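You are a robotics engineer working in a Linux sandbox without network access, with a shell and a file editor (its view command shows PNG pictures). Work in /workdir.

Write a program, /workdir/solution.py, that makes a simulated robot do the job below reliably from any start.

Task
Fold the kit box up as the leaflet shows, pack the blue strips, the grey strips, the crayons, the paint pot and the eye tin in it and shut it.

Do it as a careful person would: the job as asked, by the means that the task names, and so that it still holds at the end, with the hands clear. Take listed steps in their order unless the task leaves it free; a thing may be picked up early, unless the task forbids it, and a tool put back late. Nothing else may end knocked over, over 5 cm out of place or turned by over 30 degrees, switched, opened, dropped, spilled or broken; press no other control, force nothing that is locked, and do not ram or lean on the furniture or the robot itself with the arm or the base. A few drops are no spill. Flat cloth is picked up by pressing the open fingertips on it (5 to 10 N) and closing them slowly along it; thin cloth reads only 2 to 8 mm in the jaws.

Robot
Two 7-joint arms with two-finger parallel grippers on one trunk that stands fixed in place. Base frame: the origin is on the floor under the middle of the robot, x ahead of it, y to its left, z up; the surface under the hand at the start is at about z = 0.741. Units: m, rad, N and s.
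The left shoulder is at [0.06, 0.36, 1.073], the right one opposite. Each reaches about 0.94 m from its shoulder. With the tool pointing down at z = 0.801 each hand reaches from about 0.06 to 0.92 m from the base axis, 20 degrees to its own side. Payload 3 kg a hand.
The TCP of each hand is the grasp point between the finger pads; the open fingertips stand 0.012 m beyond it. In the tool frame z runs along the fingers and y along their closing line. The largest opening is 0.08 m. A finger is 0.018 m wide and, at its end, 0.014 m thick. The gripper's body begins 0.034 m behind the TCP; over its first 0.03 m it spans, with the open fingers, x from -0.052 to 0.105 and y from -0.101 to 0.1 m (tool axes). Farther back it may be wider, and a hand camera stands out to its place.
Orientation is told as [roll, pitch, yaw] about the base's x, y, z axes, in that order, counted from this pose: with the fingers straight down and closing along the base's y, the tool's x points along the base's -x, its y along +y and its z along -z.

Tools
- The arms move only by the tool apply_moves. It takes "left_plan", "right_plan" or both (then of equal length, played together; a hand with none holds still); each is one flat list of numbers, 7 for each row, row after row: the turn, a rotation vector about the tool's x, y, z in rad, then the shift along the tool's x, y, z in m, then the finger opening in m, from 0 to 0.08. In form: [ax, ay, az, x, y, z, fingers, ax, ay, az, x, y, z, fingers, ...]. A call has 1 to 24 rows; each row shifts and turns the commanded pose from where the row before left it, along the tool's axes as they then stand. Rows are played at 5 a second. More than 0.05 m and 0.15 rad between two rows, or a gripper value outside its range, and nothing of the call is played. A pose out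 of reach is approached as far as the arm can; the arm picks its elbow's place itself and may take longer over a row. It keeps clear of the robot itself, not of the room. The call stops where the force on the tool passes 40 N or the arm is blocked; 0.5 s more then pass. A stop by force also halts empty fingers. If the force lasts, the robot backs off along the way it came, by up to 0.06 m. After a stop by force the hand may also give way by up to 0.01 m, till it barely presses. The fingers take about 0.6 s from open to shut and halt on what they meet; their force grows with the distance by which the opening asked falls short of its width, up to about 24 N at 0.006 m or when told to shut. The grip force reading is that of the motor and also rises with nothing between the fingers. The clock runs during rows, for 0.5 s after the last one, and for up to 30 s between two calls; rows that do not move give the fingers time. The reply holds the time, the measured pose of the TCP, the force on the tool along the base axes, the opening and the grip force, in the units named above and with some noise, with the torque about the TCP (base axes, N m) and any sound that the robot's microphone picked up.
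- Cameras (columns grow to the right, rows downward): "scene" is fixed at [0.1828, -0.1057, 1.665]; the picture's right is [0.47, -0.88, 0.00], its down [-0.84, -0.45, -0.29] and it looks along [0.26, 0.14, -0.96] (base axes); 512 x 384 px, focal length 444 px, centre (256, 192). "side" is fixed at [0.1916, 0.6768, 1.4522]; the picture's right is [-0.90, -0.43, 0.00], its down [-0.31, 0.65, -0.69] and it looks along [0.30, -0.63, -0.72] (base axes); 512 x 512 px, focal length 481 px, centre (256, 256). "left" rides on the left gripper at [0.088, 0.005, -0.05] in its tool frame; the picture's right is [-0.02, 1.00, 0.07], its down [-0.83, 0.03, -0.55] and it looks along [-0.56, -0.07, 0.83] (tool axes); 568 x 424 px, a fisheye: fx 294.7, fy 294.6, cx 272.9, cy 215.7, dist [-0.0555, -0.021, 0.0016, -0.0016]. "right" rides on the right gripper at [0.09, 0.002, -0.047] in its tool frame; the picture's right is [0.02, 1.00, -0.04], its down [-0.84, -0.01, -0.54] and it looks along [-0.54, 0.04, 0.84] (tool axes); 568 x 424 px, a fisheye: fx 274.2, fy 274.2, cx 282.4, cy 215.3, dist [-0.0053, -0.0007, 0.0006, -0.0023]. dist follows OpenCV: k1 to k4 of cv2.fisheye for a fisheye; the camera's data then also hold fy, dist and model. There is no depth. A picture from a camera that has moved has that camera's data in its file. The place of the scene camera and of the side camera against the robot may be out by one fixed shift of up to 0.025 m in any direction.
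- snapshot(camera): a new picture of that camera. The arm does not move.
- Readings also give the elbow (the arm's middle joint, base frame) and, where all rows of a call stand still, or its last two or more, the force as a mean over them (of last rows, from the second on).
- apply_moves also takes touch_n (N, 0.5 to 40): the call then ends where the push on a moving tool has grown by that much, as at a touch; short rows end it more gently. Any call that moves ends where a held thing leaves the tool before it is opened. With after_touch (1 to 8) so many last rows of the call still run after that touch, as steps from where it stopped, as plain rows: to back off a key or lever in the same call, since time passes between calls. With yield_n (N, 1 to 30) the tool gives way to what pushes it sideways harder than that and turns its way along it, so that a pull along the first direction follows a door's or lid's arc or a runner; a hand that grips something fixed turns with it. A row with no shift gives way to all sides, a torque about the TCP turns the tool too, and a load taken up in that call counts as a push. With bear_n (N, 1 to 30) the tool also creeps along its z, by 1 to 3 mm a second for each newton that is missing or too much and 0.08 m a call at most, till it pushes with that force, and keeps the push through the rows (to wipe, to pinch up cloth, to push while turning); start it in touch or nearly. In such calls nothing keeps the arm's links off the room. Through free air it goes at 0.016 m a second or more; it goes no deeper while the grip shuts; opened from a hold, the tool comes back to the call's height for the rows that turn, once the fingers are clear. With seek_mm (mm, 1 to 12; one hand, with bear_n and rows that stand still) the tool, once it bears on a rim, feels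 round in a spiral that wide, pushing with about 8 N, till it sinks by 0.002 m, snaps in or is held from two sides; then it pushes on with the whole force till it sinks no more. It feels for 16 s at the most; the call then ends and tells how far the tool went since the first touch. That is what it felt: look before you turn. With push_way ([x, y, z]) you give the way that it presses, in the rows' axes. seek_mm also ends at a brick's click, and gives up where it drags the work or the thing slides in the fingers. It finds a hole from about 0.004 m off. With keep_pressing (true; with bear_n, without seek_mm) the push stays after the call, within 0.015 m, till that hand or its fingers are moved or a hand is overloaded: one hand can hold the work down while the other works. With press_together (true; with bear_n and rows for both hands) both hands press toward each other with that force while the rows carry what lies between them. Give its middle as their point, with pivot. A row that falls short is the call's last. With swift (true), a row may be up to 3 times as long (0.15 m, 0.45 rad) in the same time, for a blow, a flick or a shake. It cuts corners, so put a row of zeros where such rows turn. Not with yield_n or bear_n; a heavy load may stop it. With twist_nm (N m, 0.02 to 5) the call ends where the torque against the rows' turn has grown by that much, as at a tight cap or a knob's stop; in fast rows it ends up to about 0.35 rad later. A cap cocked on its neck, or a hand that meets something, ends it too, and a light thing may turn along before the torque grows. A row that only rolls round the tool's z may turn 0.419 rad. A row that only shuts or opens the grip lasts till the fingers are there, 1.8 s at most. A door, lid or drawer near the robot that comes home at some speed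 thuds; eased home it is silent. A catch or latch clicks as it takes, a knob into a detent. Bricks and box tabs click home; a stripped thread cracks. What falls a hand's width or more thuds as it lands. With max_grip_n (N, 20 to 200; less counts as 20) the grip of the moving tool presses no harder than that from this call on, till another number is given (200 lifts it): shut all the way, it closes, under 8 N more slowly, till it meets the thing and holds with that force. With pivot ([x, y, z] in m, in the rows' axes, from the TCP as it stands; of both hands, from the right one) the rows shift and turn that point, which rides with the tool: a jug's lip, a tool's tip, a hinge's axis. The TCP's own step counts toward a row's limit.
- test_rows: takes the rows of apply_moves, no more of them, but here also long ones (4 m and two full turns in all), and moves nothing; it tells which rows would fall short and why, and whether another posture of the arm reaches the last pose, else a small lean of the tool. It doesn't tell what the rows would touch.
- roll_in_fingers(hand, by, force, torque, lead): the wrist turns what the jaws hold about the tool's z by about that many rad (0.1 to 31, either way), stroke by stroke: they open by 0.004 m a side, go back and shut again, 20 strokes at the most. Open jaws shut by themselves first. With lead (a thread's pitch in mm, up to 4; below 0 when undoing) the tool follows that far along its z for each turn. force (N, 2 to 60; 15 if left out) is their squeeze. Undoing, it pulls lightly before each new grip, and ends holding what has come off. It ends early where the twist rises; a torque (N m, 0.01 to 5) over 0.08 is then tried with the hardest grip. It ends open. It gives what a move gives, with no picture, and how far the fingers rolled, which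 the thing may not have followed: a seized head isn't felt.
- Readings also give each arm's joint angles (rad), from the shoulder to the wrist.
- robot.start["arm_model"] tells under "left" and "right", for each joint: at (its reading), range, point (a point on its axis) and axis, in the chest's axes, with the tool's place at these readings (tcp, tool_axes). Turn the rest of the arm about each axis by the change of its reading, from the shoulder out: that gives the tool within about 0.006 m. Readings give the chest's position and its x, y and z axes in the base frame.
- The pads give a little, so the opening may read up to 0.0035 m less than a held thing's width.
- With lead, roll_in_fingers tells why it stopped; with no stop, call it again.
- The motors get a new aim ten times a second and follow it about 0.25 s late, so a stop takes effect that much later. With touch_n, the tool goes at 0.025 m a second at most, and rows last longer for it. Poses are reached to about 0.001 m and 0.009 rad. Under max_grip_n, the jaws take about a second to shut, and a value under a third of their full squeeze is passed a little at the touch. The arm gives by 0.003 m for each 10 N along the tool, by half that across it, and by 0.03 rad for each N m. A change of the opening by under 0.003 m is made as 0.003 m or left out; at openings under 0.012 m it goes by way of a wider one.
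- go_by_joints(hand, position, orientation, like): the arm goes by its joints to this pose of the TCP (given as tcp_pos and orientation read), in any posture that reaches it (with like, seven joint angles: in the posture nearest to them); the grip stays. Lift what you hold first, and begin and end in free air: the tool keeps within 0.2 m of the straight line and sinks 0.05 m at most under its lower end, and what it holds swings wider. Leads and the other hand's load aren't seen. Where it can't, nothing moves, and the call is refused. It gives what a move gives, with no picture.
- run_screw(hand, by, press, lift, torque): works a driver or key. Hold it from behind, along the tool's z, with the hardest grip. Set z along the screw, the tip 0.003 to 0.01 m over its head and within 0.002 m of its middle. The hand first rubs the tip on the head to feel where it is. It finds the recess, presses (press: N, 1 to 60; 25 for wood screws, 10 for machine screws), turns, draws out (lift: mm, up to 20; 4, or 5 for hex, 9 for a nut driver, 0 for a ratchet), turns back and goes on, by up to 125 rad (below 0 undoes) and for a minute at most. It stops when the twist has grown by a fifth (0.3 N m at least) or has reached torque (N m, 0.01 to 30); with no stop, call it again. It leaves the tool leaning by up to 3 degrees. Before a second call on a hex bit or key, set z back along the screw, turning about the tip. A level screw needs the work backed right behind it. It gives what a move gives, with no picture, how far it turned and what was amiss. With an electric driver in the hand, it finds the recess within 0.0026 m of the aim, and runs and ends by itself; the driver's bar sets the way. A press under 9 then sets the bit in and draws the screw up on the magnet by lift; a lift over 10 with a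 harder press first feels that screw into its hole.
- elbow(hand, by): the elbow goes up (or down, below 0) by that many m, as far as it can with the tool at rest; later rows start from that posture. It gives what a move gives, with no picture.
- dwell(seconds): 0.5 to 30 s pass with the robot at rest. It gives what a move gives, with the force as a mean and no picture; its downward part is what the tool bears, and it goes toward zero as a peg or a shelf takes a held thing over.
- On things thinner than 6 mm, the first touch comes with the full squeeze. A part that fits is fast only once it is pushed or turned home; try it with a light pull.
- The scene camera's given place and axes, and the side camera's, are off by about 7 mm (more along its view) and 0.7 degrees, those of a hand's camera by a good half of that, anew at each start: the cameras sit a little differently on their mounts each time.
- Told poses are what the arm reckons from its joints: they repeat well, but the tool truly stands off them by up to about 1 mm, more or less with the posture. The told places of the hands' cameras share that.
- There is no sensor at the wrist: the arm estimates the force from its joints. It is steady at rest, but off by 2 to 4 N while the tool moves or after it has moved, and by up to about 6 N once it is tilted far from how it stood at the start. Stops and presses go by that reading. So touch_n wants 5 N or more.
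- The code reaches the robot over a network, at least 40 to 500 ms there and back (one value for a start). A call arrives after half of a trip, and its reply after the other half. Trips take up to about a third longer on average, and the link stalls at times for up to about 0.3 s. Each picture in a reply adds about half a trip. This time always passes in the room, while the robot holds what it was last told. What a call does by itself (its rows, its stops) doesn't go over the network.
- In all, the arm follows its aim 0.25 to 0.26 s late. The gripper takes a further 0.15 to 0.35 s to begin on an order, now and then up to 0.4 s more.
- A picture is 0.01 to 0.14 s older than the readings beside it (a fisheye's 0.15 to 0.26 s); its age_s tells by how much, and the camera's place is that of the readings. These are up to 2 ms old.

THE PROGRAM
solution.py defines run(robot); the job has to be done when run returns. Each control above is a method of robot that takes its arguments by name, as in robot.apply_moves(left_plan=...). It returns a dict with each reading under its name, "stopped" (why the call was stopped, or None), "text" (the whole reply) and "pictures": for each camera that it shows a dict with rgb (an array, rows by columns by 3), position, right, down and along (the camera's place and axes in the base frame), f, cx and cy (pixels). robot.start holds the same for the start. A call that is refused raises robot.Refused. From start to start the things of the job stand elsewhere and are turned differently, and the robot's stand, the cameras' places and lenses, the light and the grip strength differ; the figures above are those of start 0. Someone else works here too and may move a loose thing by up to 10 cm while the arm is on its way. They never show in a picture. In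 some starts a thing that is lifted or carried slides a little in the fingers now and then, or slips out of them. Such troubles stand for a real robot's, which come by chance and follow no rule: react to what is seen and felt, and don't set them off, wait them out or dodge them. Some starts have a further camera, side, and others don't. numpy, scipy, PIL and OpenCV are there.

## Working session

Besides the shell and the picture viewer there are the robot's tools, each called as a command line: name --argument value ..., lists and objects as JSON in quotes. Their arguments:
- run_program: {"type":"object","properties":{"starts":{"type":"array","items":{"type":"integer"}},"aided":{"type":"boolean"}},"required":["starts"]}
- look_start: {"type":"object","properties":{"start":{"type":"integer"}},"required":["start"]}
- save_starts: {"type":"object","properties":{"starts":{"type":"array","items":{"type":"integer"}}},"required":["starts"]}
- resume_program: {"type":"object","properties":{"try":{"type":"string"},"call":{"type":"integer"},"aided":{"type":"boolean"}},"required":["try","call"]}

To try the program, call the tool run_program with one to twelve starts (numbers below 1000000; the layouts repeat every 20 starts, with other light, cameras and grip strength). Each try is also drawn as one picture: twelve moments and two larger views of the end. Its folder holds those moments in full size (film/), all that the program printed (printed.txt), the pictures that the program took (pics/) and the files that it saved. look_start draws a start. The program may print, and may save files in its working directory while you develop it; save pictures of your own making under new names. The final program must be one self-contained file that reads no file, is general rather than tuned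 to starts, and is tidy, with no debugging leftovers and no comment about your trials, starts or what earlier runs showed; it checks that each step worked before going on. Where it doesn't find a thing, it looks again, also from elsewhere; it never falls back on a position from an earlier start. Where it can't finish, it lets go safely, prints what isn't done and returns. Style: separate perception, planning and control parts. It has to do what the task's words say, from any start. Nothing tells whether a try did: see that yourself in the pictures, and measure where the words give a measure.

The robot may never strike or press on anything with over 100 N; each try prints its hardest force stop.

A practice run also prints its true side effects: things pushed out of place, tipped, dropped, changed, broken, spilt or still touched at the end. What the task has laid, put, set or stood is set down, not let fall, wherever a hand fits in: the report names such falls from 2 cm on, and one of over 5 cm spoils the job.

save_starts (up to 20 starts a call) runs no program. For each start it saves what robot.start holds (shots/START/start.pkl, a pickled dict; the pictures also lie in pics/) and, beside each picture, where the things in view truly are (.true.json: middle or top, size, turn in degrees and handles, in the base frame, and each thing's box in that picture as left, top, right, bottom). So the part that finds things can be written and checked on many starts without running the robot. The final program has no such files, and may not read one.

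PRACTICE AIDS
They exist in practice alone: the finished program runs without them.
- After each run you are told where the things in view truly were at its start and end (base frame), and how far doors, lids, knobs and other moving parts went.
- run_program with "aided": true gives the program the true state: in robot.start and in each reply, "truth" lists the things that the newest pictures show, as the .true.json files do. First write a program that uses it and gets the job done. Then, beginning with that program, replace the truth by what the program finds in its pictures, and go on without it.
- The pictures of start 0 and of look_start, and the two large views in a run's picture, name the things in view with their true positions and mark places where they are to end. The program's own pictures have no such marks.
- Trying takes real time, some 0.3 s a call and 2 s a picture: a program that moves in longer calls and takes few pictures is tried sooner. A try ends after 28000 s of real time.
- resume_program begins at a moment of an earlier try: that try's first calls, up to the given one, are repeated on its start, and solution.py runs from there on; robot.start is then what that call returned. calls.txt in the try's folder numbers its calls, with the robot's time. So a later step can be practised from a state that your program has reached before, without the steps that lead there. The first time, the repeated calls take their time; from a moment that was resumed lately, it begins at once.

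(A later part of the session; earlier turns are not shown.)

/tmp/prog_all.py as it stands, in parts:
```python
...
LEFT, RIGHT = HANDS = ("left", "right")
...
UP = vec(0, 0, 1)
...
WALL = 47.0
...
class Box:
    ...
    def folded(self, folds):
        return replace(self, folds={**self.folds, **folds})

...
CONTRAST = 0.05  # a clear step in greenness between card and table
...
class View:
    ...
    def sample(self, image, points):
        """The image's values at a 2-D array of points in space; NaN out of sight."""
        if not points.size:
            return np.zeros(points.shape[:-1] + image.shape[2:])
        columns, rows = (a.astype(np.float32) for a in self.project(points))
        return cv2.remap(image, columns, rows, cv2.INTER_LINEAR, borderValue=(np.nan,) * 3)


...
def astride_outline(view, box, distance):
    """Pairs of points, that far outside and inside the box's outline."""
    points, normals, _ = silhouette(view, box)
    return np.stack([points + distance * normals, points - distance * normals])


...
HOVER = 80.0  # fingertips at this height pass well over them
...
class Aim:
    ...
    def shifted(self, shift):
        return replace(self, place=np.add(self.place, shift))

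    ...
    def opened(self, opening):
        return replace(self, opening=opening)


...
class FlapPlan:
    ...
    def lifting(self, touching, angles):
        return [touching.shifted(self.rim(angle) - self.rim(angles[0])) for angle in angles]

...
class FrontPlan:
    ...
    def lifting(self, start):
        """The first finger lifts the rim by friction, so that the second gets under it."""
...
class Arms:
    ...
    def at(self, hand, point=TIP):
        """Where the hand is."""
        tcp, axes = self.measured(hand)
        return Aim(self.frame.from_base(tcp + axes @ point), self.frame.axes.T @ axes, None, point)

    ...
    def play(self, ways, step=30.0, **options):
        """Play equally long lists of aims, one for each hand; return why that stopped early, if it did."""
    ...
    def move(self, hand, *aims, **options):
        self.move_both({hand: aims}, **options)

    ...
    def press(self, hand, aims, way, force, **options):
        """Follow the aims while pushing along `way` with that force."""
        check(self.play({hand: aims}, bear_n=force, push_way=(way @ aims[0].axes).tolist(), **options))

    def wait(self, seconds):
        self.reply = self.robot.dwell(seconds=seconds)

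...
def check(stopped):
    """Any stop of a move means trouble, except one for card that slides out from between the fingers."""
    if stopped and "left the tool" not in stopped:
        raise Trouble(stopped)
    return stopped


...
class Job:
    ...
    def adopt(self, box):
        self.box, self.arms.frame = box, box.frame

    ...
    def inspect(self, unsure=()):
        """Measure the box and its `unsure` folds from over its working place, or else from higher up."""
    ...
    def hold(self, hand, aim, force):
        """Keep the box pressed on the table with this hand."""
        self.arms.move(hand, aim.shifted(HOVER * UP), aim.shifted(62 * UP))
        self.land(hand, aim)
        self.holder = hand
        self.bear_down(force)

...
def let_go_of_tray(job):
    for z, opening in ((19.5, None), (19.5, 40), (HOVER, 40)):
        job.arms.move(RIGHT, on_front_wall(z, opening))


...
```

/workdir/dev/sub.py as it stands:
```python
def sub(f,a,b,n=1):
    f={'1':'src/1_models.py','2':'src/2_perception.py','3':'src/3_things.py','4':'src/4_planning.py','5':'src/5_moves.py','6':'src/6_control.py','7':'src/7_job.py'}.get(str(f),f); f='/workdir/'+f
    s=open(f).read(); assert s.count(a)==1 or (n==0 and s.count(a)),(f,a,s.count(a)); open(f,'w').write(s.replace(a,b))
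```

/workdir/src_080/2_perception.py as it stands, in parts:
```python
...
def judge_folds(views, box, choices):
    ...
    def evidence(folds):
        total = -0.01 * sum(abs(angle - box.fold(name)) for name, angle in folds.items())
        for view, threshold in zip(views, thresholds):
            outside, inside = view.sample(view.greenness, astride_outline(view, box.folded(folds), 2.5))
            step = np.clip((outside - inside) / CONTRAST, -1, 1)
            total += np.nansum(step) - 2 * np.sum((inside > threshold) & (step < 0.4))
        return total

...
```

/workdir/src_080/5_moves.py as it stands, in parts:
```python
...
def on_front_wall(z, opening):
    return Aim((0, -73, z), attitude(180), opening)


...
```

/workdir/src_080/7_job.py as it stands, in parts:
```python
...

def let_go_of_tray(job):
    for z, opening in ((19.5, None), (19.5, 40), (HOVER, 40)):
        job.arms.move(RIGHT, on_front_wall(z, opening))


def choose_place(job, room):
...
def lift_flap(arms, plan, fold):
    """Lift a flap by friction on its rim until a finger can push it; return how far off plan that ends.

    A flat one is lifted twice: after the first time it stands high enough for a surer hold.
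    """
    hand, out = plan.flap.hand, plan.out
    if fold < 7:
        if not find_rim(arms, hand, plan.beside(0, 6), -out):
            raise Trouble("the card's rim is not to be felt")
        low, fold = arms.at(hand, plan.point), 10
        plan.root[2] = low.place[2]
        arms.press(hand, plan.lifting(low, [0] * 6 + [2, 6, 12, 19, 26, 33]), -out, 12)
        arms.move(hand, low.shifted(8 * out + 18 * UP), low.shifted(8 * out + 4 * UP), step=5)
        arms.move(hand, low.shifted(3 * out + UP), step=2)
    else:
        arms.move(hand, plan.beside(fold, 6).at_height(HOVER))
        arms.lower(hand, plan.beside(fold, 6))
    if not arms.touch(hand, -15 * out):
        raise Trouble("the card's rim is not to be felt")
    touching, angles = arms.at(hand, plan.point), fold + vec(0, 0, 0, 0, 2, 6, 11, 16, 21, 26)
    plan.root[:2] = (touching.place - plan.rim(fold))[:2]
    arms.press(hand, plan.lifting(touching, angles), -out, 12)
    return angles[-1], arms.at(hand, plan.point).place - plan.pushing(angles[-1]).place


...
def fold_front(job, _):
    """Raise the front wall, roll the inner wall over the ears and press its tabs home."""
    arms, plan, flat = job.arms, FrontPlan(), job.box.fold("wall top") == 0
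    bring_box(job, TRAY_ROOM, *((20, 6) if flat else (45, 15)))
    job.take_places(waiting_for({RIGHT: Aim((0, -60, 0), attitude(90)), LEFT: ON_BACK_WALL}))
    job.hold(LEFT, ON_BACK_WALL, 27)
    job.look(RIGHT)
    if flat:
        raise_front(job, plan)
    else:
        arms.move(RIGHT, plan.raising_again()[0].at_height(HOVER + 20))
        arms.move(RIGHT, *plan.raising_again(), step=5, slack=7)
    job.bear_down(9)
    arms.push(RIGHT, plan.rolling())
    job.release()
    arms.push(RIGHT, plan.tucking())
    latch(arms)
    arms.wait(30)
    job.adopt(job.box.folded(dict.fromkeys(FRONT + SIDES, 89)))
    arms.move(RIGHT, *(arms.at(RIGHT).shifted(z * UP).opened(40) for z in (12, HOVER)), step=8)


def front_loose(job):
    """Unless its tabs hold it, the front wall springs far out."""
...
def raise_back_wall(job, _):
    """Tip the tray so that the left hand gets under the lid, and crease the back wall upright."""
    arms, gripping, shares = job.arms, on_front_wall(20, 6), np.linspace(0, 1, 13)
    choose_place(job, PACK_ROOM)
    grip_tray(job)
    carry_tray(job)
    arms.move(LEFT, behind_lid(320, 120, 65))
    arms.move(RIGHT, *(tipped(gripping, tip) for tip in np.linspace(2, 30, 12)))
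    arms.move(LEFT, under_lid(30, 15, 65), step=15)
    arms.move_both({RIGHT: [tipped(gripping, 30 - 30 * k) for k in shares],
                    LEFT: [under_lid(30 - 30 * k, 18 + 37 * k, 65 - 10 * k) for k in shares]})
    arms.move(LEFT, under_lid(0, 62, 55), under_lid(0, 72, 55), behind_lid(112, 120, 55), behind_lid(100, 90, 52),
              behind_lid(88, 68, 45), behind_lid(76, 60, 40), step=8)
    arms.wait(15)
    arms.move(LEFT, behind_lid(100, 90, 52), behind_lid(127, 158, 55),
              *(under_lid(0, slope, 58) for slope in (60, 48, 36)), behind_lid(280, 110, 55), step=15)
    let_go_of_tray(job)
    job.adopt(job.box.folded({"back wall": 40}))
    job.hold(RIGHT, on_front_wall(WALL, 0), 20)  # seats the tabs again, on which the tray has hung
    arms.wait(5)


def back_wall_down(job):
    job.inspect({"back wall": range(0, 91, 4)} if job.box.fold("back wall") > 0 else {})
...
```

```bash
cd /workdir/dev; python3 - <<'E'
exec(open('sub.py').read())
sub(2,'''            outside, inside = view.sample(view.greenness, astride_outline(view, box.folded(folds), 2.5))
            step =''','''            pairs = view.sample(view.greenness, astride_outline(view, box.folded(folds), 2.5))
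            card = threshold - 0.7 * CONTRAST  # steps below this lie within the card, as round a glaring patch
            outside, inside = np.where(pairs < card, card, pairs)
            step =''')
sub(7,'''def let_go_of_tray(job):
    for z, opening in ((19.5, None), (19.5, 40), (HOVER, 40)):
        job.arms.move(RIGHT, on_front_wall(z, opening))
''','''def let_go_of_tray(arms):
    for opening in (None, 40):
        arms.move(RIGHT, on_front_wall(19.5, opening))


def leave_front_wall(arms):
    arms.move(RIGHT, *(arms.at(RIGHT).shifted(z * UP).opened(40) for z in (12, HOVER)), step=8)
''')
sub(7,'''            let_go_of_tray(job)
            job.inspect()''','''            let_go_of_tray(job.arms)
            leave_front_wall(job.arms)
            job.inspect()''')
sub(7,'''    arms.move(RIGHT, *(arms.at(RIGHT).shifted(z * UP).opened(40) for z in (12, HOVER)), step=8)


def front_loose''','''    leave_front_wall(arms)


def front_loose''')
sub(7,'''    let_go_of_tray(job)
    job.adopt(job.box.folded({"back wall": 40}))
    job.hold(RIGHT, on_front_wall(WALL, 0), 20)  # seats the tabs again, on which the tray has hung
    arms.wait(5)
''','''    job.adopt(job.box.folded({"back wall": 40}))
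    let_go_of_tray(arms)
    arms.press(RIGHT, [arms.at(RIGHT).opened(14)] * 16, -UP, 30)  # the palm seats the tabs that have borne the tray
    arms.wait(20)
    leave_front_wall(arms)
''')
E
cd /workdir; cat src/5_moves.py | sed -n 1,140p; grep -h -B6 -A3 "STOP" runs/07[78]_start*/log.txt | grep -v FIT | head -120
```

```text
# ----------------------------------------------------------- planning: folding

def on_blank(yaw):
    """Where the hands press to drag a blank that lies at this yaw, with all fingertips off its creases."""
    askew = np.clip(yaw / 37, 0, 1)
    return {LEFT: Aim((38 * askew, 200 - 30 * askew ** 2, 0), attitude(-yaw), 20),
            RIGHT: Aim((-30 * askew, 29 * cos(yaw) - 100, 0), attitude(-yaw), 44)}


# A flap is bent to `overfold` for some `seconds`, so that it springs back to about `rest`.
Flap = namedtuple("Flap", "hand root length yaw lean_aside holder overfold seconds rest")

_ON_LID = Aim((42, 256, 3), attitude(-90, 22, 90), 46)
_BY_LID_CREASE = Aim((-10, 150, 3), attitude(90, 20, -90), 60)
FLAPS = {
    "near side": Flap(RIGHT, (-HALF_X, -62), WALL, 90, 0, Aim((62, 24, 0), attitude(0), 80), 151, 20, 87.5),
    "far side": Flap(LEFT, (HALF_X, 62), WALL, -90, 0, Aim((-58, -24, 0), attitude(180), 80), 151, 20, 87.5),
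    "near wing": Flap(RIGHT, (-LID_HALF, 184), 39, 90, 12, _ON_LID, 160, 3, 91),
    "far wing": Flap(LEFT, (LID_HALF, 233), 39, -90, 0, _BY_LID_CREASE, 160, 3, 91),
    "tuck": Flap(LEFT, (30, 267), 38.5, 0, 0, _BY_LID_CREASE, 122, 0, 61),
}
SIDES, LID_FLAPS = ("near side", "far side"), ("near wing", "far wing", "tuck")
FRONT = "front wall", "wall top", "inner wall"


class FlapPlan:
    """How a shut finger's outer face takes a flap by its rim and folds it over."""

    def __init__(self, name):
        self.flap, self.out = FLAPS[name], PANELS[name].outward
        self.root = vec(*self.flap.root, 0)
        self.axes = attitude(self.flap.yaw)
        self.point = TIP - FINGER * self.out @ self.axes

    def rim(self, angle):
        """The flap's lower outer edge, from the root."""
        length, half = self.flap.length, CARD / 2
        return (self.out * (length * cos(angle) + half * sin(angle))
                + UP * (half + length * sin(angle) - half * cos(angle)))

    def beside(self, angle, gap):
        aim = Aim(self.root + self.rim(angle) + gap * self.out, self.axes, 0, self.point)
        return aim.at_height(max(aim.place[2] - 8, 1.5))

    def lifting(self, touching, angles):
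        return [touching.shifted(self.rim(angle) - self.rim(angles[0])) for angle in angles]

    def pushing(self, angle):
        lean = np.interp(angle, (40, 80, 150, 165), (0, 22, 22, 0))
        slope = max(angle, 90 - lean)
        below_rim = np.interp(angle, (32, 80), (6, 10)) * (self.out * cos(slope) + UP * sin(slope))
        aside = turn("x", np.interp(angle, (40, 80), (0, self.flap.lean_aside)))
        axes = aside @ attitude(self.flap.yaw, lean, bearing(self.out))
        return Aim(self.root + self.rim(angle) - below_rim, axes, 0, self.point)

    def leaving(self, overfold):
        clear = replace(self.pushing(95), axes=turn("x", self.flap.lean_aside) @ self.axes).shifted(18 * self.out)
        return [self.pushing(angle) for angle in np.linspace(overfold, 95, 6)] + [clear, clear.at_height(HOVER)]


Ear = namedtuple("Ear", "hand yaw holder")

ON_BACK_WALL = Aim((-12, 110, 0), attitude(0), 80)
EARS = {
    "far back ear": Ear(LEFT, -90, Aim((0, -110, 0), attitude(180), 80)),
    "near back ear": Ear(RIGHT, 90, _ON_LID),
    "far front ear": Ear(RIGHT, 90, ON_BACK_WALL),
    "near front ear": Ear(RIGHT, 90, ON_BACK_WALL),
}


def ear_plan(name, side_fold, pinch=16):
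    """Aims that sweep an ear inward, pinch it toward its side wall, and leave again.

    After a front ear the side is pushed upright, or the ear's corner would stand in the inner wall's way.
    """
    across, along = PANELS[PANELS[name].parent].outward, PANELS[name].outward
    wall = HALF_X + 40 * cos(np.clip(side_fold, 70, 100))

    def aim(inward, beyond, z, opening):
        return Aim(across * (wall - inward) + along * (73 + beyond) + z * UP, attitude(EARS[name].yaw), opening)

    squeezed = wall - 86 + pinch / 2
    sweep = [aim(*at, 0) for at in ((-38, 52, 23), (-10, 52, 23), (8, 46, 24),
                                    (19, 33, 29), (16, 22, 35), (12, 16, 37))]
    sweep += [aim(12, 16, 37, 50)] * 2 + [aim(12, -5, 37, 50), aim(squeezed, -30, 37, 50)]
    leave = [aim(squeezed, -30, 37, 50)] * 3 + [aim(12, -5, 37, 50), aim(12, 24, 37, 50)]
    if "front" in name:
        leave += [aim(32, 24, 37, 80)] * 3 + [aim(32, -15, 37, 80)] + [aim(wall - 41.5, -15, 37, 80)] * 3
    return sweep, [aim(squeezed, -30, 37, pinch)] * 6, leave + [leave[-1].shifted(5 * across).at_height(HOVER)]


class FrontPlan:
    """How the open right hand lifts the front wall by the inner wall's rim, and rolls that over."""
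    OPENING, ASTRIDE = 62, attitude(180, 15)
    FIRST, SECOND = (NOSE + vec(0, side * (62 / 2 + FINGER), 0) for side in (1, -1))

    @staticmethod
    def rim(angle):
        return 55 * vec(0, 1 - cos(angle), sin(angle))

    def finger(self, point, place, yaw, roll):
        return Aim(place, turn("y", roll) @ attitude(yaw), self.OPENING, point)

    def before_rim(self):
        return self.finger(self.FIRST, (-45, -185, 0), 87, -0.4)

    def lifting(self, start):
        """The first finger lifts the rim by friction, so that the second gets under it."""
        angles = [0] * 6 + list(np.cumsum(np.linspace(1, 2.6, 8)))
        aims = [self.finger(self.FIRST, start + self.rim(a), 87, -0.4 + 6.4 * a / angles[-1]) for a in angles]
        aims += [self.finger(self.FIRST, aims[-1].place, yaw, 6) for yaw in (88.5, 90)]
        second = aims[-1].place + aims[-1].axes @ (self.SECOND - self.FIRST)
        aims += [self.finger(self.SECOND, second, yaw, 6) for yaw in (91.5, 93)]
        return aims + [self.finger(self.SECOND, second + self.rim(a) - self.rim(angles[-1]), 93 + k, 6 - k)
                       for k, a in enumerate((17, 20, 23, 26))]

    def raising(self):
        middle = TIP - vec(0, (self.OPENING + FINGER) / 2, 0)
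        return [self.finger(middle, (42, -HALF_Y - out - 9 * abs(sin(yaw)) - 7 * abs(cos(yaw)), z), yaw, 0)
                for out, z, yaw in ((86, 27, 100), (78, 41, 110), (66, 55, 125), (48, 68, 150), (35, 74, 165),
                                    (22, 77, 180), (-5, 77, 180), (-26, 73, 180))]

    def reaching_over(self):
        return [Aim((52, -75, 70), self.ASTRIDE, 56), Aim((51, -63, 66), self.ASTRIDE, 40),
                Aim((49, -65.5, 58), self.ASTRIDE, 40)]

    def raising_again(self):
        """For a wall that has sprung out with its creases bent: the outer finger pushes, the inner one keeps high."""
        return [Aim((48, y, z), turn("x", tilt) @ self.ASTRIDE, opening, TIP + vec(0, opening / 2, 0))
                for y, z, tilt, opening in ((-134, 28, 25, 80), (-112, 28, 29, 80), (-92, 33, 33, 80),
                                            (-80, 38, 35, 80), (-80, 38, 35, 56), (-80, 39, 33, 56),
                                            (-80, 40, 25, 46), (-81, 43, 12, 40))]

    def rolling(self):
        """The inner finger draws outward as it bends the inner wall down, to keep the front wall off the ears."""
        return [Aim(place, self.ASTRIDE, opening) for *place, opening in (
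            (45, -66, 44, 40), (44, -66, 40, 36.5), (43, -66.5, 36, 33), (41, -68, 32, 29.5), (40, -69.5, 28, 26),
            (40, -71, 25, 22.5), (40, -66, 22, 32), (40, -66.5, 13, 32))]

#305 lower<find_rim | r[-135.6,183.6,7.5] F[1,1,-1] g0.0 | H[-4,0,28]
#306 find_rim<lift_flap | r[-136.0,183.8,0.9] F[0,1,0] g0.0 | H[-4,0,28]
#307 touch<find_rim | r[-129.1,183.4,1.0] F[-1,-2,-1] g0.0 | H[-3,0,28] | touch
#308 shift<find_rim | r[-129.9,184.2,1.5] F[0,0,0] g0.0 | H[-3,0,28]
#309 touch<find_rim | r[-129.7,184.2,-0.1] F[0,-1,3] g0.0 | H[-3,0,28]
#310 press<lift_flap | r[-120.3,184.6,19.8] F[-10,-3,-1] g0.0 | H[3,0,29] | l=-3 nw=26 t=2 | box[5, 1, 2] y1
#311 lift_flap<fold_flap | r[-124.3,184.4,18.1] F[1,-1,0] g0.0 | H[0,2,6] | l=-0 nw=7 | box[5, 1, 0] y1 | STOP the force on the tool passed its limit at 40 N
  SAY crease the lid's flaps: stopped in row 4 (left hand): the force on the tool passed its limit at 40 N (the readings are from after the stop); the commanded pose is now the measured one
#312 ease_off<back_off | r[-124.3,183.9,108.4] F[1,0,-1] g0.0 | H[0,2,5]
#313 ease_off<back_off | l[45.8,291.7,89.7] F[-2,0,0] g45.8
--
#504 pick<pack | r[-51.5,-375.8,58.2] F[-2,2,1] g70.5
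  THING#506 crayons 0.87 [ -50.7 -376.5   28.6] y113 tilt0 err[ 0.6 -1.9  2.4] -1 L-1.0
#507 pick<pack | r[-50.9,-376.6,56.3] F[-3,2,2] g58.5
#508 lower<pick | r[-50.8,-376.7,16.6] F[-2,1,4] g58.5
#509 pick<pack | r[-50.8,-376.8,16.7] F[-2,1,3] g42.0
  THING#511 crayons 0.66 [ -49.8 -377.9   28.4] y113 tilt0 err[ 1.5 -3.2  2.2] -1 L-1.0
#512 carry_to<carry | r[-51.2,-376.3,68.5] F[0,1,0] g30.8 | STOP the held thing left the tool
#513 carry_to<carry | r[-51.2,-376.4,68.3] F[0,1,0] g7.4
  SAY pack the crayons: it has slipped out of the jaws
#514 ease_off<back_off | r[-51.2,-376.4,68.4] F[0,1,0] g12.9
--
#68 find_rim<lift_flap | r[-149.2,-62.1,40.7] F[1,0,2] g0.0 | H[-5,5,30]
#69 lower<find_rim | r[-148.8,-62.4,8.8] F[0,0,2] g0.0 | H[-4,3,28]
#70 find_rim<lift_flap | r[-148.8,-62.3,1.8] F[1,0,2] g0.0 | H[-5,3,30]
#71 touch<find_rim | r[-143.0,-62.1,1.9] F[0,0,-2] g0.0 | H[-4,3,30] | touch
#72 shift<find_rim | r[-143.1,-62.2,1.9] F[0,0,-2] g0.0 | H[-4,3,30]
#73 touch<find_rim | r[-144.0,-62.5,0.5] F[0,0,0] g0.0 | H[-4,3,30] | touch
#74 press<lift_flap | r[-139.7,-62.3,0.6] F[1,1,0] g0.0 | H[0,0,1] | box[4, 0, -1] y0 | STOP the force on the tool passed its limit at 40 N
  SAY fold the sides up: stopped in row 3 (left hand): the force on the tool passed its limit at 40 N (the readings are from after the stop); the commanded pose is now the measured one
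#75 ease_off<back_off | r[-140.1,-62.9,90.7] F[1,0,0] g0.0 | H[1,0,3]
#76 ease_off<back_off | l[65.0,24.6,92.9] F[-1,-1,0] g79.8
--
#135 press<lift_flap | l[130.0,62.8,20.2] F[6,0,0] g0.0 | H[-4,-6,28] | fs=39
#136 fold_flap | l[86.5,62.3,32.8] F[5,2,1] g0.0 | H[-4,-6,28] | fs=101
#137 fold_flap | l[63.4,61.8,19.7] F[10,1,9] g0.0 | H[-4,-6,29] | fbe=-15 fs=143
#138 wait<fold_flap | fbe=-26 fs=145
#139 fold_flap | l[107.4,61.8,79.7] F[0,0,1] g0.0 | H[-4,-4,26] | fbe=-12 fs=87
#140 step_back<fold_flap | l[63.6,171.9,125.4] F[0,-1,0] g79.8 | H[-4,-4,30]
#141 ease_off<release | r[-51.2,-22.2,3.3] F[1,-1,0] g79.4 | STOP the force on the tool passed its limit at 40 N
#142 take_places<inspect | l[69.3,250.0,124.8] F[0,-1,1] g79.8 | r[-50.6,-50.0,123.8] F[0,0,1] g79.4
#143 swing<take_places | l[-0.3,250.3,124.8] F[0,1,1] g79.8
#144 swing<take_places | r[0.3,-50.5,145.3] F[0,-1,-1] g79.4 | ffe=-12
--
#270 press<bear_down | l[-11.4,109.5,2.6] F[-1,0,6] g79.8
#271 push<fold_front | r[45.8,-65.8,43.7] F[2,1,4] g40.3 | H[-1,0,9] | fs=90 WT=96
#272 push<fold_front | r[44.5,-65.5,40.5] F[1,1,5] g36.7 | H[-1,1,9] | ffe=90 IW=20 WT=98
#273 push<fold_front | r[43.4,-66.1,36.5] F[1,1,6] g32.9 | H[-1,1,8] | IW=29 | box[-1, -1, -1] y-1
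#274 push<fold_front | r[41.0,-66.4,31.7] F[2,2,5] g30.1 | H[-2,1,9] | IW=38
#275 push<fold_front | r[39.5,-69.2,27.6] F[0,1,4] g25.5 | H[-2,0,9] | IW=49 | box[-2, -3, -1] y-1
#276 push<fold_front | r[39.1,-70.5,25.7] F[-1,2,1] g22.7 | H[-2,0,8] | IW=60 WT=93 | STOP the held thing left the tool
#277 push<fold_front | r[39.5,-70.8,25.5] F[-3,3,2] g22.7 | H[-1,0,9]
#278 push<fold_front | r[40.7,-66.5,22.0] F[0,0,2] g31.8 | H[-1,0,8] | IW=51
#279 push<fold_front | r[40.8,-66.8,12.5] F[0,2,2] g31.8 | H[-1,0,7] | IW=58 WT=95
#280 ease_off<release | l[-11.8,108.8,24.2] F[0,-1,0] g79.8 | box[-2, -5, -1] y-1
#281 push<fold_front | r[40.6,-68.7,13.1] F[-1,1,0] g26.9 | IW=60
#282 push<fold_front | r[40.8,-70.5,13.6] F[-1,-1,2] g20.6 | IW=81 WT=83 | box[-2, -3, -1] y-1 | STOP the held thing left the tool
#283 push<fold_front | r[40.3,-70.6,13.3] F[-1,2,0] g23.4 | IW=73 WT=88
#284 push<fold_front | r[40.7,-72.4,13.7] F[0,2,1] g21.0 | IW=78 WT=86 | box[-2, -5, -1] y-1
#285 push<fold_front | r[40.5,-72.7,13.9] F[-1,0,3] g17.5 | IW=92 WT=76
--
#239 push<fold_front | r[38.9,-69.2,27.0] F[1,3,3] g26.2 | H[-2,1,10] | fs=88 FW=89 IW=119 WT=31 | box[0, -1, -1] y-0
#240 push<fold_front | r[38.7,-70.8,24.1] F[0,3,3] g22.7 | H[-2,0,9] | IW=126
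#241 push<fold_front | r[39.0,-66.7,20.4] F[1,1,2] g31.8 | H[-2,0,10] | IW=121 WT=27
#242 push<fold_front | r[39.4,-66.1,13.9] F[-2,1,8] g31.8 | H[-2,0,9] | IW=124
#243 ease_off<release | l[-12.5,108.9,23.8] F[-1,1,0] g80.1
#244 push<fold_front | r[39.7,-68.2,13.7] F[-2,2,8] g29.0 | IW=125 | box[0, -3, 1] y-0
#245 push<fold_front | r[39.3,-71.4,13.4] F[-2,1,2] g24.1 | WT=34 | box[3, -2, 0] y-2 | STOP the held thing left the tool
#246 push<fold_front | r[40.5,-70.7,13.4] F[-3,0,3] g24.1
#247 push<fold_front | r[40.6,-72.4,13.2] F[-2,1,2] g14.7 | FW=91 WT=44 | box[3, 0, 0] y-1 | STOP the held thing left the tool
#248 push<fold_front | r[40.5,-71.1,13.4] F[-2,1,1] g20.3 | WT=37
#249 push<fold_front | r[40.3,-72.4,13.3] F[0,-1,2] g16.8 | WT=43 | STOP the held thing left the tool
#250 push<fold_front | r[40.2,-72.3,13.4] F[0,0,1] g16.8 | box[2, -1, -1] y-1
#251 press<latch | r[40.2,-71.8,12.3] F[-1,-1,2] g8.8 | IW=122 WT=58 | box[1, 2, 0] y-0
#252 press<latch | r[42.0,-68.8,10.3] F[-4,-2,29] g13.6 | IW=104 WT=69
--
#617 touch<land | r[-0.1,-63.9,53.2] F[-1,1,2] g58.8 | touch
#618 press<bear_down | r[0.7,-62.2,51.0] F[-4,3,21] g58.8 | WT=86
#619 lower_lid<shut | l[18.0,229.8,66.8] F[0,3,1] g66.1 | H[-2,6,21]
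#620 lower_lid<shut | l[18.1,78.8,77.0] F[1,4,1] g66.1 | H[-1,4,17] | BW=79 l=3 | box[1, -20, 0] y0 | blue[-50,-13,12,-90,0] | grey[6,-13,12,90,0] | crayons[-24,-34,31,179,0] | paint[45,6,19,157,0] | eye[-22,16,33,-22,0]
#621 lower_lid<shut | l[18.5,57.4,75.8] F[-1,3,1] g66.1 | H[0,3,9] | BW=90 fbe=90 l=5 | box[1, -25, 0] y0 | blue[-50,-16,12,-90,0] | grey[6,-16,12,90,0] | eye[-22,13,33,-22,0]
#623 ease_off<release | r[-0.4,-67.9,27.5] F[0,0,1] g58.8 | BW=87 | box[1, -29, -1] y0 | blue[-50,-20,12,-90,0] | grey[6,-20,12,90,0] | crayons[-24,-38,31,179,0] | paint[45,0,19,157,0] | eye[-22,9,33,-22,0]
#624 lower_lid<shut | r[2.1,-88.7,45.2] F[0,-1,3] g58.8 | BW=91 l=27 | box[2, -7, -1] y0 | blue[-49,3,12,-90,0] | grey[6,3,12,90,0] | crayons[-22,-16,31,179,0] | paint[47,23,19,157,0] | eye[-21,32,33,-22,0] | STOP the force on the tool passed its limit at 40 N
  SAY shut the lid: stopped in row 18 (right hand): the force on the tool passed its limit at 40 N (the readings are from after the stop); the commanded pose is now the measured one
#625 ease_off<back_off | l[19.4,62.4,77.6] F[-1,3,3] g72.1 | l=24
#626 ease_off<back_off | l[20.2,187.7,220.7] F[-1,2,1] g72.1 | l=10
--
#239 push<fold_front | r[39.8,-68.6,29.5] F[3,2,5] g26.7 | H[0,0,10] | IW=45
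#240 push<fold_front | r[38.9,-70.2,25.3] F[1,4,4] g21.7 | H[0,0,8] | FW=89 IW=57
#241 push<fold_front | r[38.6,-66.6,20.7] F[1,2,2] g31.9 | H[-1,0,11] | IW=50
#242 push<fold_front | r[39.8,-66.8,12.5] F[1,4,2] g32.2 | H[-1,0,10] | IW=56
#243 ease_off<release | l[-12.4,109.4,24.3] F[2,0,0] g79.7 | IW=54 | box[0, -4, 0] y-1
#244 push<fold_front | r[39.3,-69.4,11.9] F[0,1,-1] g27.0 | IW=59
#245 push<fold_front | r[39.7,-71.7,13.1] F[0,0,2] g20.1 | FW=90 IW=82 WT=82 | STOP the held thing left the tool
#246 push<fold_front | r[39.8,-70.0,13.4] F[1,-1,1] g24.2 | FW=88 IW=74 WT=86 | box[0, -2, 0] y-1
#247 push<fold_front | r[39.9,-72.0,13.2] F[1,1,1] g20.5 | IW=81 WT=84 | STOP the held thing left the tool
#248 push<fold_front | r[39.9,-72.1,13.2] F[1,1,-1] g20.5
#249 push<fold_front | r[40.5,-72.5,13.6] F[0,1,0] g17.7 | IW=90 WT=78
#250 press<latch | r[40.9,-72.2,13.5] F[-1,-1,2] g9.9 | IW=109 WT=70 | box[1, 1, 0] y0
--
#241 push<fold_front | r[40.1,-68.6,29.1] F[2,3,5] g24.9 | H[-1,0,10] | IW=47
#242 push<fold_front | r[39.6,-70.1,25.3] F[2,2,4] g21.5 | H[-1,1,10] | IW=57
#243 push<fold_front | r[38.8,-65.7,21.1] F[1,2,2] g32.7 | H[0,1,9] | IW=48
#244 push<fold_front | r[39.5,-66.0,12.2] F[0,2,3] g32.7 | H[0,0,6] | IW=55
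#245 ease_off<release | l[-12.5,108.6,23.9] F[-2,-1,-2] g79.8 | IW=54 | box[0, -4, 0] y-1
#246 push<fold_front | r[39.3,-68.5,11.6] F[0,1,0] g26.8 | IW=60
#247 push<fold_front | r[39.9,-70.1,12.9] F[0,0,2] g18.2 | IW=88 WT=78 | box[0, -1, 0] y0 | STOP the held thing left the tool
#248 push<fold_front | r[40.6,-70.5,12.7] F[0,0,0] g24.5 | IW=78 WT=82 | box[0, -4, 0] y0
#249 push<fold_front | r[40.3,-72.2,13.2] F[0,0,1] g18.4 | IW=87 WT=80
#250 push<fold_front | r[39.5,-72.6,12.9] F[0,0,0] g9.1 | IW=107 WT=73 | box[-1, 1, 0] y0 | STOP the held thing left the tool
#251 push<fold_front | r[39.5,-72.7,12.9] F[0,0,-1] g16.3 | IW=101 WT=78
#252 press<latch | r[39.6,-72.5,12.8] F[0,-1,2] g9.3
#253 press<latch | r[41.8,-70.0,7.4] F[-5,-5,30] g12.5 | FW=90 IW=90 WT=89 | SND heard: click, click
--
#251 push<fold_front | r[39.9,-68.5,29.2] F[2,3,6] g26.6 | H[-3,-1,8] | ffe=90 IW=46 | box[-1, -1, 0] y-1
#252 push<fold_front | r[39.3,-69.8,25.5] F[1,3,3] g23.0 | H[-1,1,10] | IW=56
#253 push<fold_front | r[39.1,-66.3,21.3] F[0,0,4] g32.0 | H[0,1,10] | IW=49
#254 push<fold_front | r[39.3,-66.7,12.7] F[2,3,3] g32.4 | H[0,1,10] | IW=55
#255 ease_off<release | l[-12.3,108.4,24.2] F[1,0,0] g79.9 | IW=53 | box[-1, -4, 0] y-1
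#256 push<fold_front | r[39.6,-68.8,12.0] F[1,0,3] g27.4 | IW=59
```

```bash
cd /workdir; grep -H "STOP the force on the tool passed" runs/07[3-8]_start*/log.txt | cut -c1-230; echo; grep -H . runs/079_start*/printed.txt runs/080_start*/printed.txt | grep -v "The box is folded" | cut -c1-200
```

```text
runs/073_start21/log.txt:#226 push<fold_front | r[48.1,-68.3,51.8] F[1,-2,6] g29.6 | H[1,1,4] | fs=74 | STOP the force on the tool passed its limit at 45 N
runs/073_start43/log.txt:#46 drag_blank<bring_box | l[70.0,175.6,3.0] F[-2,0,1] g20.0 | r[-27.2,-73.0,2.9] F[0,0,0] g44.0 | box[-1, -3, 0] y-10 | STOP the force on the tool passed its limit at 40 N
runs/073_start46/log.txt:#255 push<fold_front | r[38.9,-68.4,12.0] F[1,-2,0] g25.0 | H[1,0,1] | box[-1, -2, 0] y-1 | STOP the force on the tool passed its limit at 40 N
runs/073_start46/log.txt:#288 push<fold_front | r[39.3,-69.0,13.9] F[1,-1,2] g23.0 | H[1,-1,-1] | STOP the force on the tool passed its limit at 40 N
runs/073_start46/log.txt:#321 push<fold_front | r[38.8,-68.9,14.2] F[0,-2,0] g22.6 | H[1,0,2] | STOP the force on the tool passed its limit at 40 N
runs/073_start46/log.txt:#694 lower_lid<shut | r[-0.1,-98.1,53.9] F[0,-4,5] g60.0 | BW=82 l=20 | box[-1, -26, 0] y0 | blue[-53,-23,12,90,0] | grey[-3,-24,12,-90,0] | crayons[-27,-47,29,180,0] | paint[45,-6,18,-136,0] | eye[-27,5,3
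runs/073_start47/log.txt:#246 push<fold_front | r[38.8,-70.2,12.4] F[0,-2,3] g23.6 | H[0,2,4] | IW=65 WT=95 | STOP the force on the tool passed its limit at 40 N
runs/073_start47/log.txt:#278 push<fold_front | r[39.6,-69.3,12.9] F[0,1,0] g25.1 | H[0,3,1] | box[0, -3, 0] y-1 | STOP the force on the tool passed its limit at 40 N
runs/073_start57/log.txt:#74 ease_off<release | l[62.3,23.9,3.2] F[-1,0,3] g80.0 | STOP the force on the tool passed its limit at 40 N
runs/073_start57/log.txt:#106 ease_off<release | r[-56.7,-22.1,3.1] F[-2,1,1] g79.8 | STOP the force on the tool passed its limit at 40 N
runs/075_start30/log.txt:#223 push<mid_roll | r[37.8,-69.6,26.5] F[-2,1,1] g22.9 | H[2,0,1] | box[0, -3, 0] y-1 | STOP the force on the tool passed its limit at 48 N
runs/077_start101/log.txt:#311 lift_flap<fold_flap | r[-124.3,184.4,18.1] F[1,-1,0] g0.0 | H[0,2,6] | l=-0 nw=7 | box[5, 1, 0] y1 | STOP the force on the tool passed its limit at 40 N
runs/077_start106/log.txt:#74 press<lift_flap | r[-139.7,-62.3,0.6] F[1,1,0] g0.0 | H[0,0,1] | box[4, 0, -1] y0 | STOP the force on the tool passed its limit at 40 N
runs/077_start106/log.txt:#141 ease_off<release | r[-51.2,-22.2,3.3] F[1,-1,0] g79.4 | STOP the force on the tool passed its limit at 40 N
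runs/077_start107/log.txt:#624 lower_lid<shut | r[2.1,-88.7,45.2] F[0,-1,3] g58.8 | BW=91 l=27 | box[2, -7, -1] y0 | blue[-49,3,12,-90,0] | grey[6,3,12,90,0] | crayons[-22,-16,31,179,0] | paint[47,23,19,157,0] | eye[-21,32,33,-22,
runs/078_start100/log.txt:#74 press<lift_flap | r[-138.0,-61.3,0.1] F[1,0,0] g0.0 | H[-1,-1,5] | box[5, 2, -1] y0 | STOP the force on the tool passed its limit at 40 N
runs/078_start116/log.txt:#48 drag_blank<bring_box | l[22.1,186.1,2.5] F[0,0,0] g20.1 | r[-33.1,-77.9,3.1] F[0,0,0] g43.9 | box[-13, -7, -1] y-6 | STOP the force on the tool passed its limit at 40 N

runs/079_start200/printed.txt:fold the ears in: the box has moved
runs/079_start201/printed.txt:lock the front wall: the tabs have not clicked home
runs/079_start207/printed.txt:fold the sides up: stopped in row 4 (left hand): the force on the tool passed its limit at 40 N (the readings are from after the stop); the commanded pose is now the meas
runs/079_start208/printed.txt:pack the grey strips: something is in the hand's way
runs/079_start208/printed.txt:pack the grey strips: something is in the hand's way
runs/079_start208/printed.txt:pack the grey strips: something is in the hand's way
runs/079_start208/printed.txt:pack the grey strips: something is in the hand's way
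runs/079_start208/printed.txt:pack the grey strips: something is in the hand's way
runs/079_start208/printed.txt:Not done: pack the grey strips; pack the crayons; pack the paint pot; pack the eye tin; shut the lid
runs/080_start210/printed.txt:crease the lid's flaps: stopped in row 4 (left hand): the force on the tool passed its limit at 40 N (the readings are from after the stop); the commanded pose is now the
runs/080_start212/printed.txt:fold the sides up: the card's rim is not to be felt
runs/080_start212/printed.txt:crease the lid's flaps: the card's rim is not to be felt
runs/080_start212/printed.txt:pack the paint pot: it has slipped out of the jaws
runs/080_start213/printed.txt:fold the sides up: stopped in row 3 (left hand): the force on the tool passed its limit at 40 N (the readings are from after the stop); the commanded pose is now the meas
runs/080_start213/printed.txt:lock the front wall: stopped in row 2 (left hand): the force on the tool passed its limit at 48 N (the readings are from after the stop); the commanded pose is now the me
runs/080_start213/printed.txt:pack the blue strips: it has moved
runs/080_start214/printed.txt:fold the sides up: stopped in row 3 (left hand): the force on the tool passed its limit at 40 N (the readings are from after the stop); the commanded pose is now the meas
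runs/080_start215/printed.txt:fold the sides up: stopped in row 3 (left hand): the force on the tool passed its limit at 40 N (the readings are from after the stop); the commanded pose is now the meas
runs/080_start216/printed.txt:Not done: fold the ears in; lock the front wall; crease the lid's flaps; raise the back wall; pack the blue strips; pack the grey strips; pack the crayons; pack the paint
runs/080_start217/printed.txt:fold the ears in: the box has moved
runs/080_start217/printed.txt:fold the ears in: the box has moved
runs/080_start218/printed.txt:crease the lid's flaps: stopped in row 4 (left hand): the force on the tool passed its limit at 40 N (the readings are from after the stop); the commanded pose is now the
runs/080_start219/printed.txt:fold the ears in: the box has moved
```

```bash
cd /workdir; diff -r src_080 src; ls runs | tail -5
```

```text
diff -r src_080/2_perception.py src/2_perception.py
191c191,193
<             outside, inside = view.sample(view.greenness, astride_outline(view, box.folded(folds), 2.5))
---
>             pairs = view.sample(view.greenness, astride_outline(view, box.folded(folds), 2.5))
>             card = threshold - 0.7 * CONTRAST  # steps below this lie within the card, as round a glaring patch
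>             outside, inside = np.where(pairs < card, card, pairs)
diff -r src_080/7_job.py src/7_job.py
189,191c189,195
< def let_go_of_tray(job):
<     for z, opening in ((19.5, None), (19.5, 40), (HOVER, 40)):
<         job.arms.move(RIGHT, on_front_wall(z, opening))
---
> def let_go_of_tray(arms):
>     for opening in (None, 40):
>         arms.move(RIGHT, on_front_wall(19.5, opening))
> 
> 
> def leave_front_wall(arms):
>     arms.move(RIGHT, *(arms.at(RIGHT).shifted(z * UP).opened(40) for z in (12, HOVER)), step=8)
208c212,213
<             let_go_of_tray(job)
---
>             let_go_of_tray(job.arms)
>             leave_front_wall(job.arms)
358c363
<     arms.move(RIGHT, *(arms.at(RIGHT).shifted(z * UP).opened(40) for z in (12, HOVER)), step=8)
---
>     leave_front_wall(arms)
389d393
<     let_go_of_tray(job)
391,392c395,398
<     job.hold(RIGHT, on_front_wall(WALL, 0), 20)  # seats the tabs again, on which the tray has hung
<     arms.wait(5)
---
>     let_go_of_tray(arms)
>     arms.press(RIGHT, [arms.at(RIGHT).opened(14)] * 16, -UP, 30)  # the palm seats the tabs that have borne the tray
>     arms.wait(20)
>     leave_front_wall(arms)
080_start218
080_start219
081_start216
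082_start116
083_start116
```

```bash
cd /workdir; for r in 078_start100 078_start116 077_start101 077_start106; do echo "== $r"; grep -h -m12 -B1 "press<lift_flap" runs/$r/log.txt | cut -c1-150 | grep -v '^--' | head -16; done
```

```text
== 078_start100
#73 touch<find_rim | r[-141.5,-62.0,-0.3] F[1,-1,1] g0.0 | H[-3,2,27] | touch
#74 press<lift_flap | r[-138.0,-61.3,0.1] F[1,0,0] g0.0 | H[-1,-1,5] | box[5, 2, -1] y0 | STOP the force on the tool passed its limit at 40 N
#97 touch<find_rim | r[-141.6,-62.1,-0.1] F[0,0,0] g0.0 | H[-2,4,27] | touch
#98 press<lift_flap | r[-130.3,-63.3,24.5] F[-10,-4,0] g0.0 | H[4,4,27] | ns=31 | box[4, 1, -1] y1
#101 touch<lift_flap | r[-136.8,-62.3,1.4] F[0,-1,0] g0.0 | H[4,3,27] | touch
#102 press<lift_flap | r[-126.3,-62.7,20.9] F[-9,-3,0] g0.0 | H[6,3,26] | ns=36
#129 touch<find_rim | l[143.1,61.2,0.3] F[-1,-1,2] g0.0 | H[-3,-4,26] | touch
#130 press<lift_flap | l[132.8,63.2,26.0] F[8,6,1] g0.0 | H[-4,-4,25] | fs=33
#133 touch<lift_flap | l[140.4,61.4,1.5] F[2,0,2] g0.0 | H[-3,-5,28] | touch
#134 press<lift_flap | l[130.2,62.1,21.3] F[8,0,0] g0.0 | H[-3,-5,27] | fs=38 | box[-1, 3, -1] y1
#330 touch<find_rim | r[-128.4,183.4,-0.3] F[0,-2,5] g0.0 | H[-3,-2,26]
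#331 press<lift_flap | r[-119.0,183.3,18.6] F[-10,-4,-2] g0.0 | H[2,-2,27] | l=-2 nw=25 t=2 | box[6, 0, 1] y1
#335 touch<lift_flap | r[-124.5,183.0,1.0] F[-1,1,-1] g0.0 | H[2,-3,28] | touch
#336 press<lift_flap | r[-117.6,183.2,15.4] F[-11,-3,-2] g0.0 | H[3,-2,27] | nw=29
#363 touch<find_rim | l[131.6,232.5,0.1] F[1,0,3] g0.0 | H[-4,-5,26] | touch
#364 press<lift_flap | l[123.0,234.2,21.7] F[6,1,1] g0.0 | H[-4,-4,26] | fw=32 | box[2, 2, -1] y1
== 078_start116
#83 touch<find_rim | r[-142.5,-62.8,0.0] F[-1,1,0] g0.0 | H[-3,4,26] | touch
#84 press<lift_flap | r[-132.2,-63.5,24.4] F[-7,-2,-1] g0.0 | H[4,3,26] | ns=31 | box[2, -1, -1] y0
#88 touch<lift_flap | r[-138.2,-62.6,1.0] F[-1,1,1] g0.0 | H[4,3,26] | touch
#89 press<lift_flap | r[-128.6,-62.6,20.3] F[-8,-3,0] g0.0 | H[4,4,26] | ns=36
#116 touch<find_rim | l[142.3,61.5,-0.6] F[0,1,1] g0.0 | H[-1,-5,27] | touch
#117 press<lift_flap | l[132.6,64.0,25.7] F[6,2,0] g0.0 | H[-3,-5,27] | fs=34 | box[0, 2, -1] y0
#120 touch<lift_flap | l[139.7,61.1,1.1] F[2,1,2] g0.0 | H[-3,-5,27] | touch
#121 press<lift_flap | l[129.9,61.6,20.7] F[7,1,2] g0.0 | H[-3,-5,27] | fs=38
#320 touch<find_rim | r[-129.4,183.3,0.3] F[-1,0,1] g0.0 | H[-5,-3,25] | touch
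#321 press<lift_flap | r[-118.9,183.7,20.4] F[-10,-1,-1] g0.0 | H[3,-1,27] | l=-2 nw=28 t=2 | box[9, 0, 1] y1
#325 touch<lift_flap | r[-123.5,182.3,1.2] F[-2,1,0] g0.0 | H[3,-1,28] | touch
#326 press<lift_flap | r[-115.9,182.6,16.8] F[-11,-2,-1] g0.0 | H[3,-1,27] | nw=34
#353 touch<find_rim | l[131.2,232.8,-0.4] F[0,2,7] g0.0 | H[-5,-7,26]
#354 press<lift_flap | l[122.1,234.3,20.6] F[7,1,-1] g0.0 | H[-5,-5,26] | fw=33
#357 touch<lift_flap | l[127.5,232.7,0.8] F[3,1,2] g0.0 | H[-5,-5,26] | touch
#358 press<lift_flap | l[118.9,233.3,17.3] F[7,0,0] g0.0 | H[-5,-5,26] | fw=40
== 077_start101
#75 touch<find_rim | r[-142.3,-61.6,0.2] F[0,1,0] g0.0 | H[-5,3,29] | touch
#76 press<lift_flap | r[-131.2,-62.7,24.4] F[-9,-3,-1] g0.0 | H[1,4,27] | ns=31 | box[3, 1, 0] y0
#80 touch<lift_flap | r[-138.0,-61.5,1.3] F[-1,1,0] g0.0 | H[-1,4,28] | touch
#81 press<lift_flap | r[-128.2,-61.6,20.1] F[-9,-1,1] g0.0 | H[0,4,28] | ns=35
#108 touch<find_rim | l[142.5,62.9,-0.7] F[1,3,6] g0.0 | H[-3,-6,28]
#109 press<lift_flap | l[132.1,64.3,24.8] F[7,3,1] g0.0 | H[-5,-7,28] | fs=33
#112 touch<lift_flap | l[139.9,62.9,0.5] F[2,1,2] g0.0 | H[-5,-6,28] | box[1, 3, 0] y1 | touch
#113 press<lift_flap | l[129.2,63.9,20.3] F[6,1,1] g0.0 | H[-5,-6,28] | fs=39
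#309 touch<find_rim | r[-129.7,184.2,-0.1] F[0,-1,3] g0.0 | H[-3,0,28]
#310 press<lift_flap | r[-120.3,184.6,19.8] F[-10,-3,-1] g0.0 | H[3,0,29] | l=-3 nw=26 t=2 | box[5, 1, 2] y1
#331 touch<lift_flap | r[-128.2,183.2,3.0] F[-2,2,-1] g0.0 | H[-4,0,30] | touch
#332 press<lift_flap | r[-119.1,183.0,18.2] F[-11,-2,0] g0.0 | H[3,2,28] | nw=31 | box[3, 1, 0] y0
#381 touch<find_rim | l[130.0,233.4,-0.9] F[1,3,3] g0.0 | H[-4,-8,28] | touch
#382 press<lift_flap | l[121.5,234.3,20.3] F[7,3,0] g0.0 | H[-4,-5,28] | fw=34
#385 touch<lift_flap | l[127.5,234.0,0.3] F[3,1,1] g0.0 | H[-4,-4,28] | touch
#386 press<lift_flap | l[118.7,234.0,17.2] F[6,2,1] g0.0 | H[-4,-4,28] | fw=40
== 077_start106
#73 touch<find_rim | r[-144.0,-62.5,0.5] F[0,0,0] g0.0 | H[-4,3,30] | touch
#74 press<lift_flap | r[-139.7,-62.3,0.6] F[1,1,0] g0.0 | H[0,0,1] | box[4, 0, -1] y0 | STOP the force on the tool passed its limit at 40 N
#97 touch<find_rim | r[-144.5,-62.9,0.4] F[-1,0,0] g0.0 | H[-2,2,29] | touch
#98 press<lift_flap | r[-134.3,-63.7,24.5] F[-8,-4,-1] g0.0 | H[1,2,28] | ns=31 | box[2, -1, -1] y1
#102 touch<lift_flap | r[-140.6,-62.7,1.5] F[-2,-1,0] g0.0 | H[1,2,28] | touch
#103 press<lift_flap | r[-131.3,-63.1,20.8] F[-9,-1,-1] g0.0 | H[3,1,28] | ns=35
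#130 touch<find_rim | l[143.0,61.7,-0.2] F[0,2,5] g0.0 | H[-3,-6,28]
#131 press<lift_flap | l[132.6,63.6,25.5] F[7,3,-1] g0.0 | H[-4,-6,28] | fs=34 | box[-1, 1, -1] y0
#134 touch<lift_flap | l[140.2,61.8,0.9] F[1,0,2] g0.0 | H[-4,-5,28] | touch
#135 press<lift_flap | l[130.0,62.8,20.2] F[6,0,0] g0.0 | H[-4,-6,28] | fs=39
#317 touch<find_rim | r[-130.2,183.8,-0.3] F[0,-2,6] g0.0 | H[-5,-1,30]
#318 press<lift_flap | r[-120.5,183.5,19.1] F[-12,-3,-1] g0.0 | H[5,-2,30] | l=-2 nw=26 t=2 | box[9, 0, 1] y1
#322 touch<lift_flap | r[-124.9,184.1,1.1] F[-3,1,0] g0.0 | H[4,-2,30] | touch
#323 press<lift_flap | r[-117.5,184.1,16.7] F[-11,-2,-1] g0.0 | H[5,-1,29] | nw=32
#350 touch<find_rim | l[131.3,232.3,-0.4] F[-3,0,4] g0.0 | H[-5,-9,29] | touch
#351 press<lift_flap | l[122.5,234.0,22.1] F[7,4,-1] g0.0 | H[-5,-6,28] | fw=34 | box[2, 2, -1] y1
```

```bash
cd /workdir/dev; python3 - <<'E'
exec(open('sub.py').read())
sub(7,'''        low, fold = arms.at(hand, plan.point), 10
        plan.root[2] = low.place[2]
        arms.press(hand, plan.lifting(low, [0] * 6 + [2, 6, 12, 19, 26, 33]), -out, 12)
''','''        low, fold = arms.at(hand, plan.point), 10
        plan.root[2] = low.place[2]
        leaning = low.shifted(-3 * out)  # a press that begins without load would overshoot
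        check(arms.play({hand: [leaning]}, 0.6))
        arms.press(hand, plan.lifting(leaning, [0] * 6 + [2, 6, 12, 19, 26, 33]), -out, 12)
''')
E
cd /workdir; grep -n "class Box" -A32 src/1_models.py; ./mk until="fold the ears in"
```

```text
175:class Box:
176-    """Where the box is and how far each of its creases is folded."""
177-    frame: Frame
178-    folds: dict = field(default_factory=dict)
179-
180-    def fold(self, name):
181-        return self.folds.get(name, 0.0)
182-
183-    def folded(self, folds):
184-        return replace(self, folds={**self.folds, **folds})
185-
186-    def moved(self, shift, yaw=0.0):
187-        return replace(self, frame=Frame(self.frame.origin + shift, self.frame.yaw + yaw))
188-
189-    def placements(self):
190-        """For each panel, the (axes, origin) that take the flat blank to the base frame."""
191-        result = {None: (self.frame.axes, self.frame.origin)}
192-        for name, panel in PANELS.items():
193-            axes, origin = result[panel.parent]
194-            point, axis = crease_line(name)
195-            bend = Rotation.from_rotvec(axis * np.radians(self.fold(name))).as_matrix()
196-            result[name] = axes @ bend, origin + axes @ (point - bend @ point)
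197-        del result[None]
198-        return result
199-
200-    def solids(self):
201-        return [placed(SLABS[name], *where) for name, where in self.placements().items()]
202-
203-    def rim(self):
204-        """Points along the edges of all panels."""
205-        return np.concatenate([RIMS[name][0] @ axes.T + origin for name, (axes, origin) in self.placements().items()])
206-
207-
```

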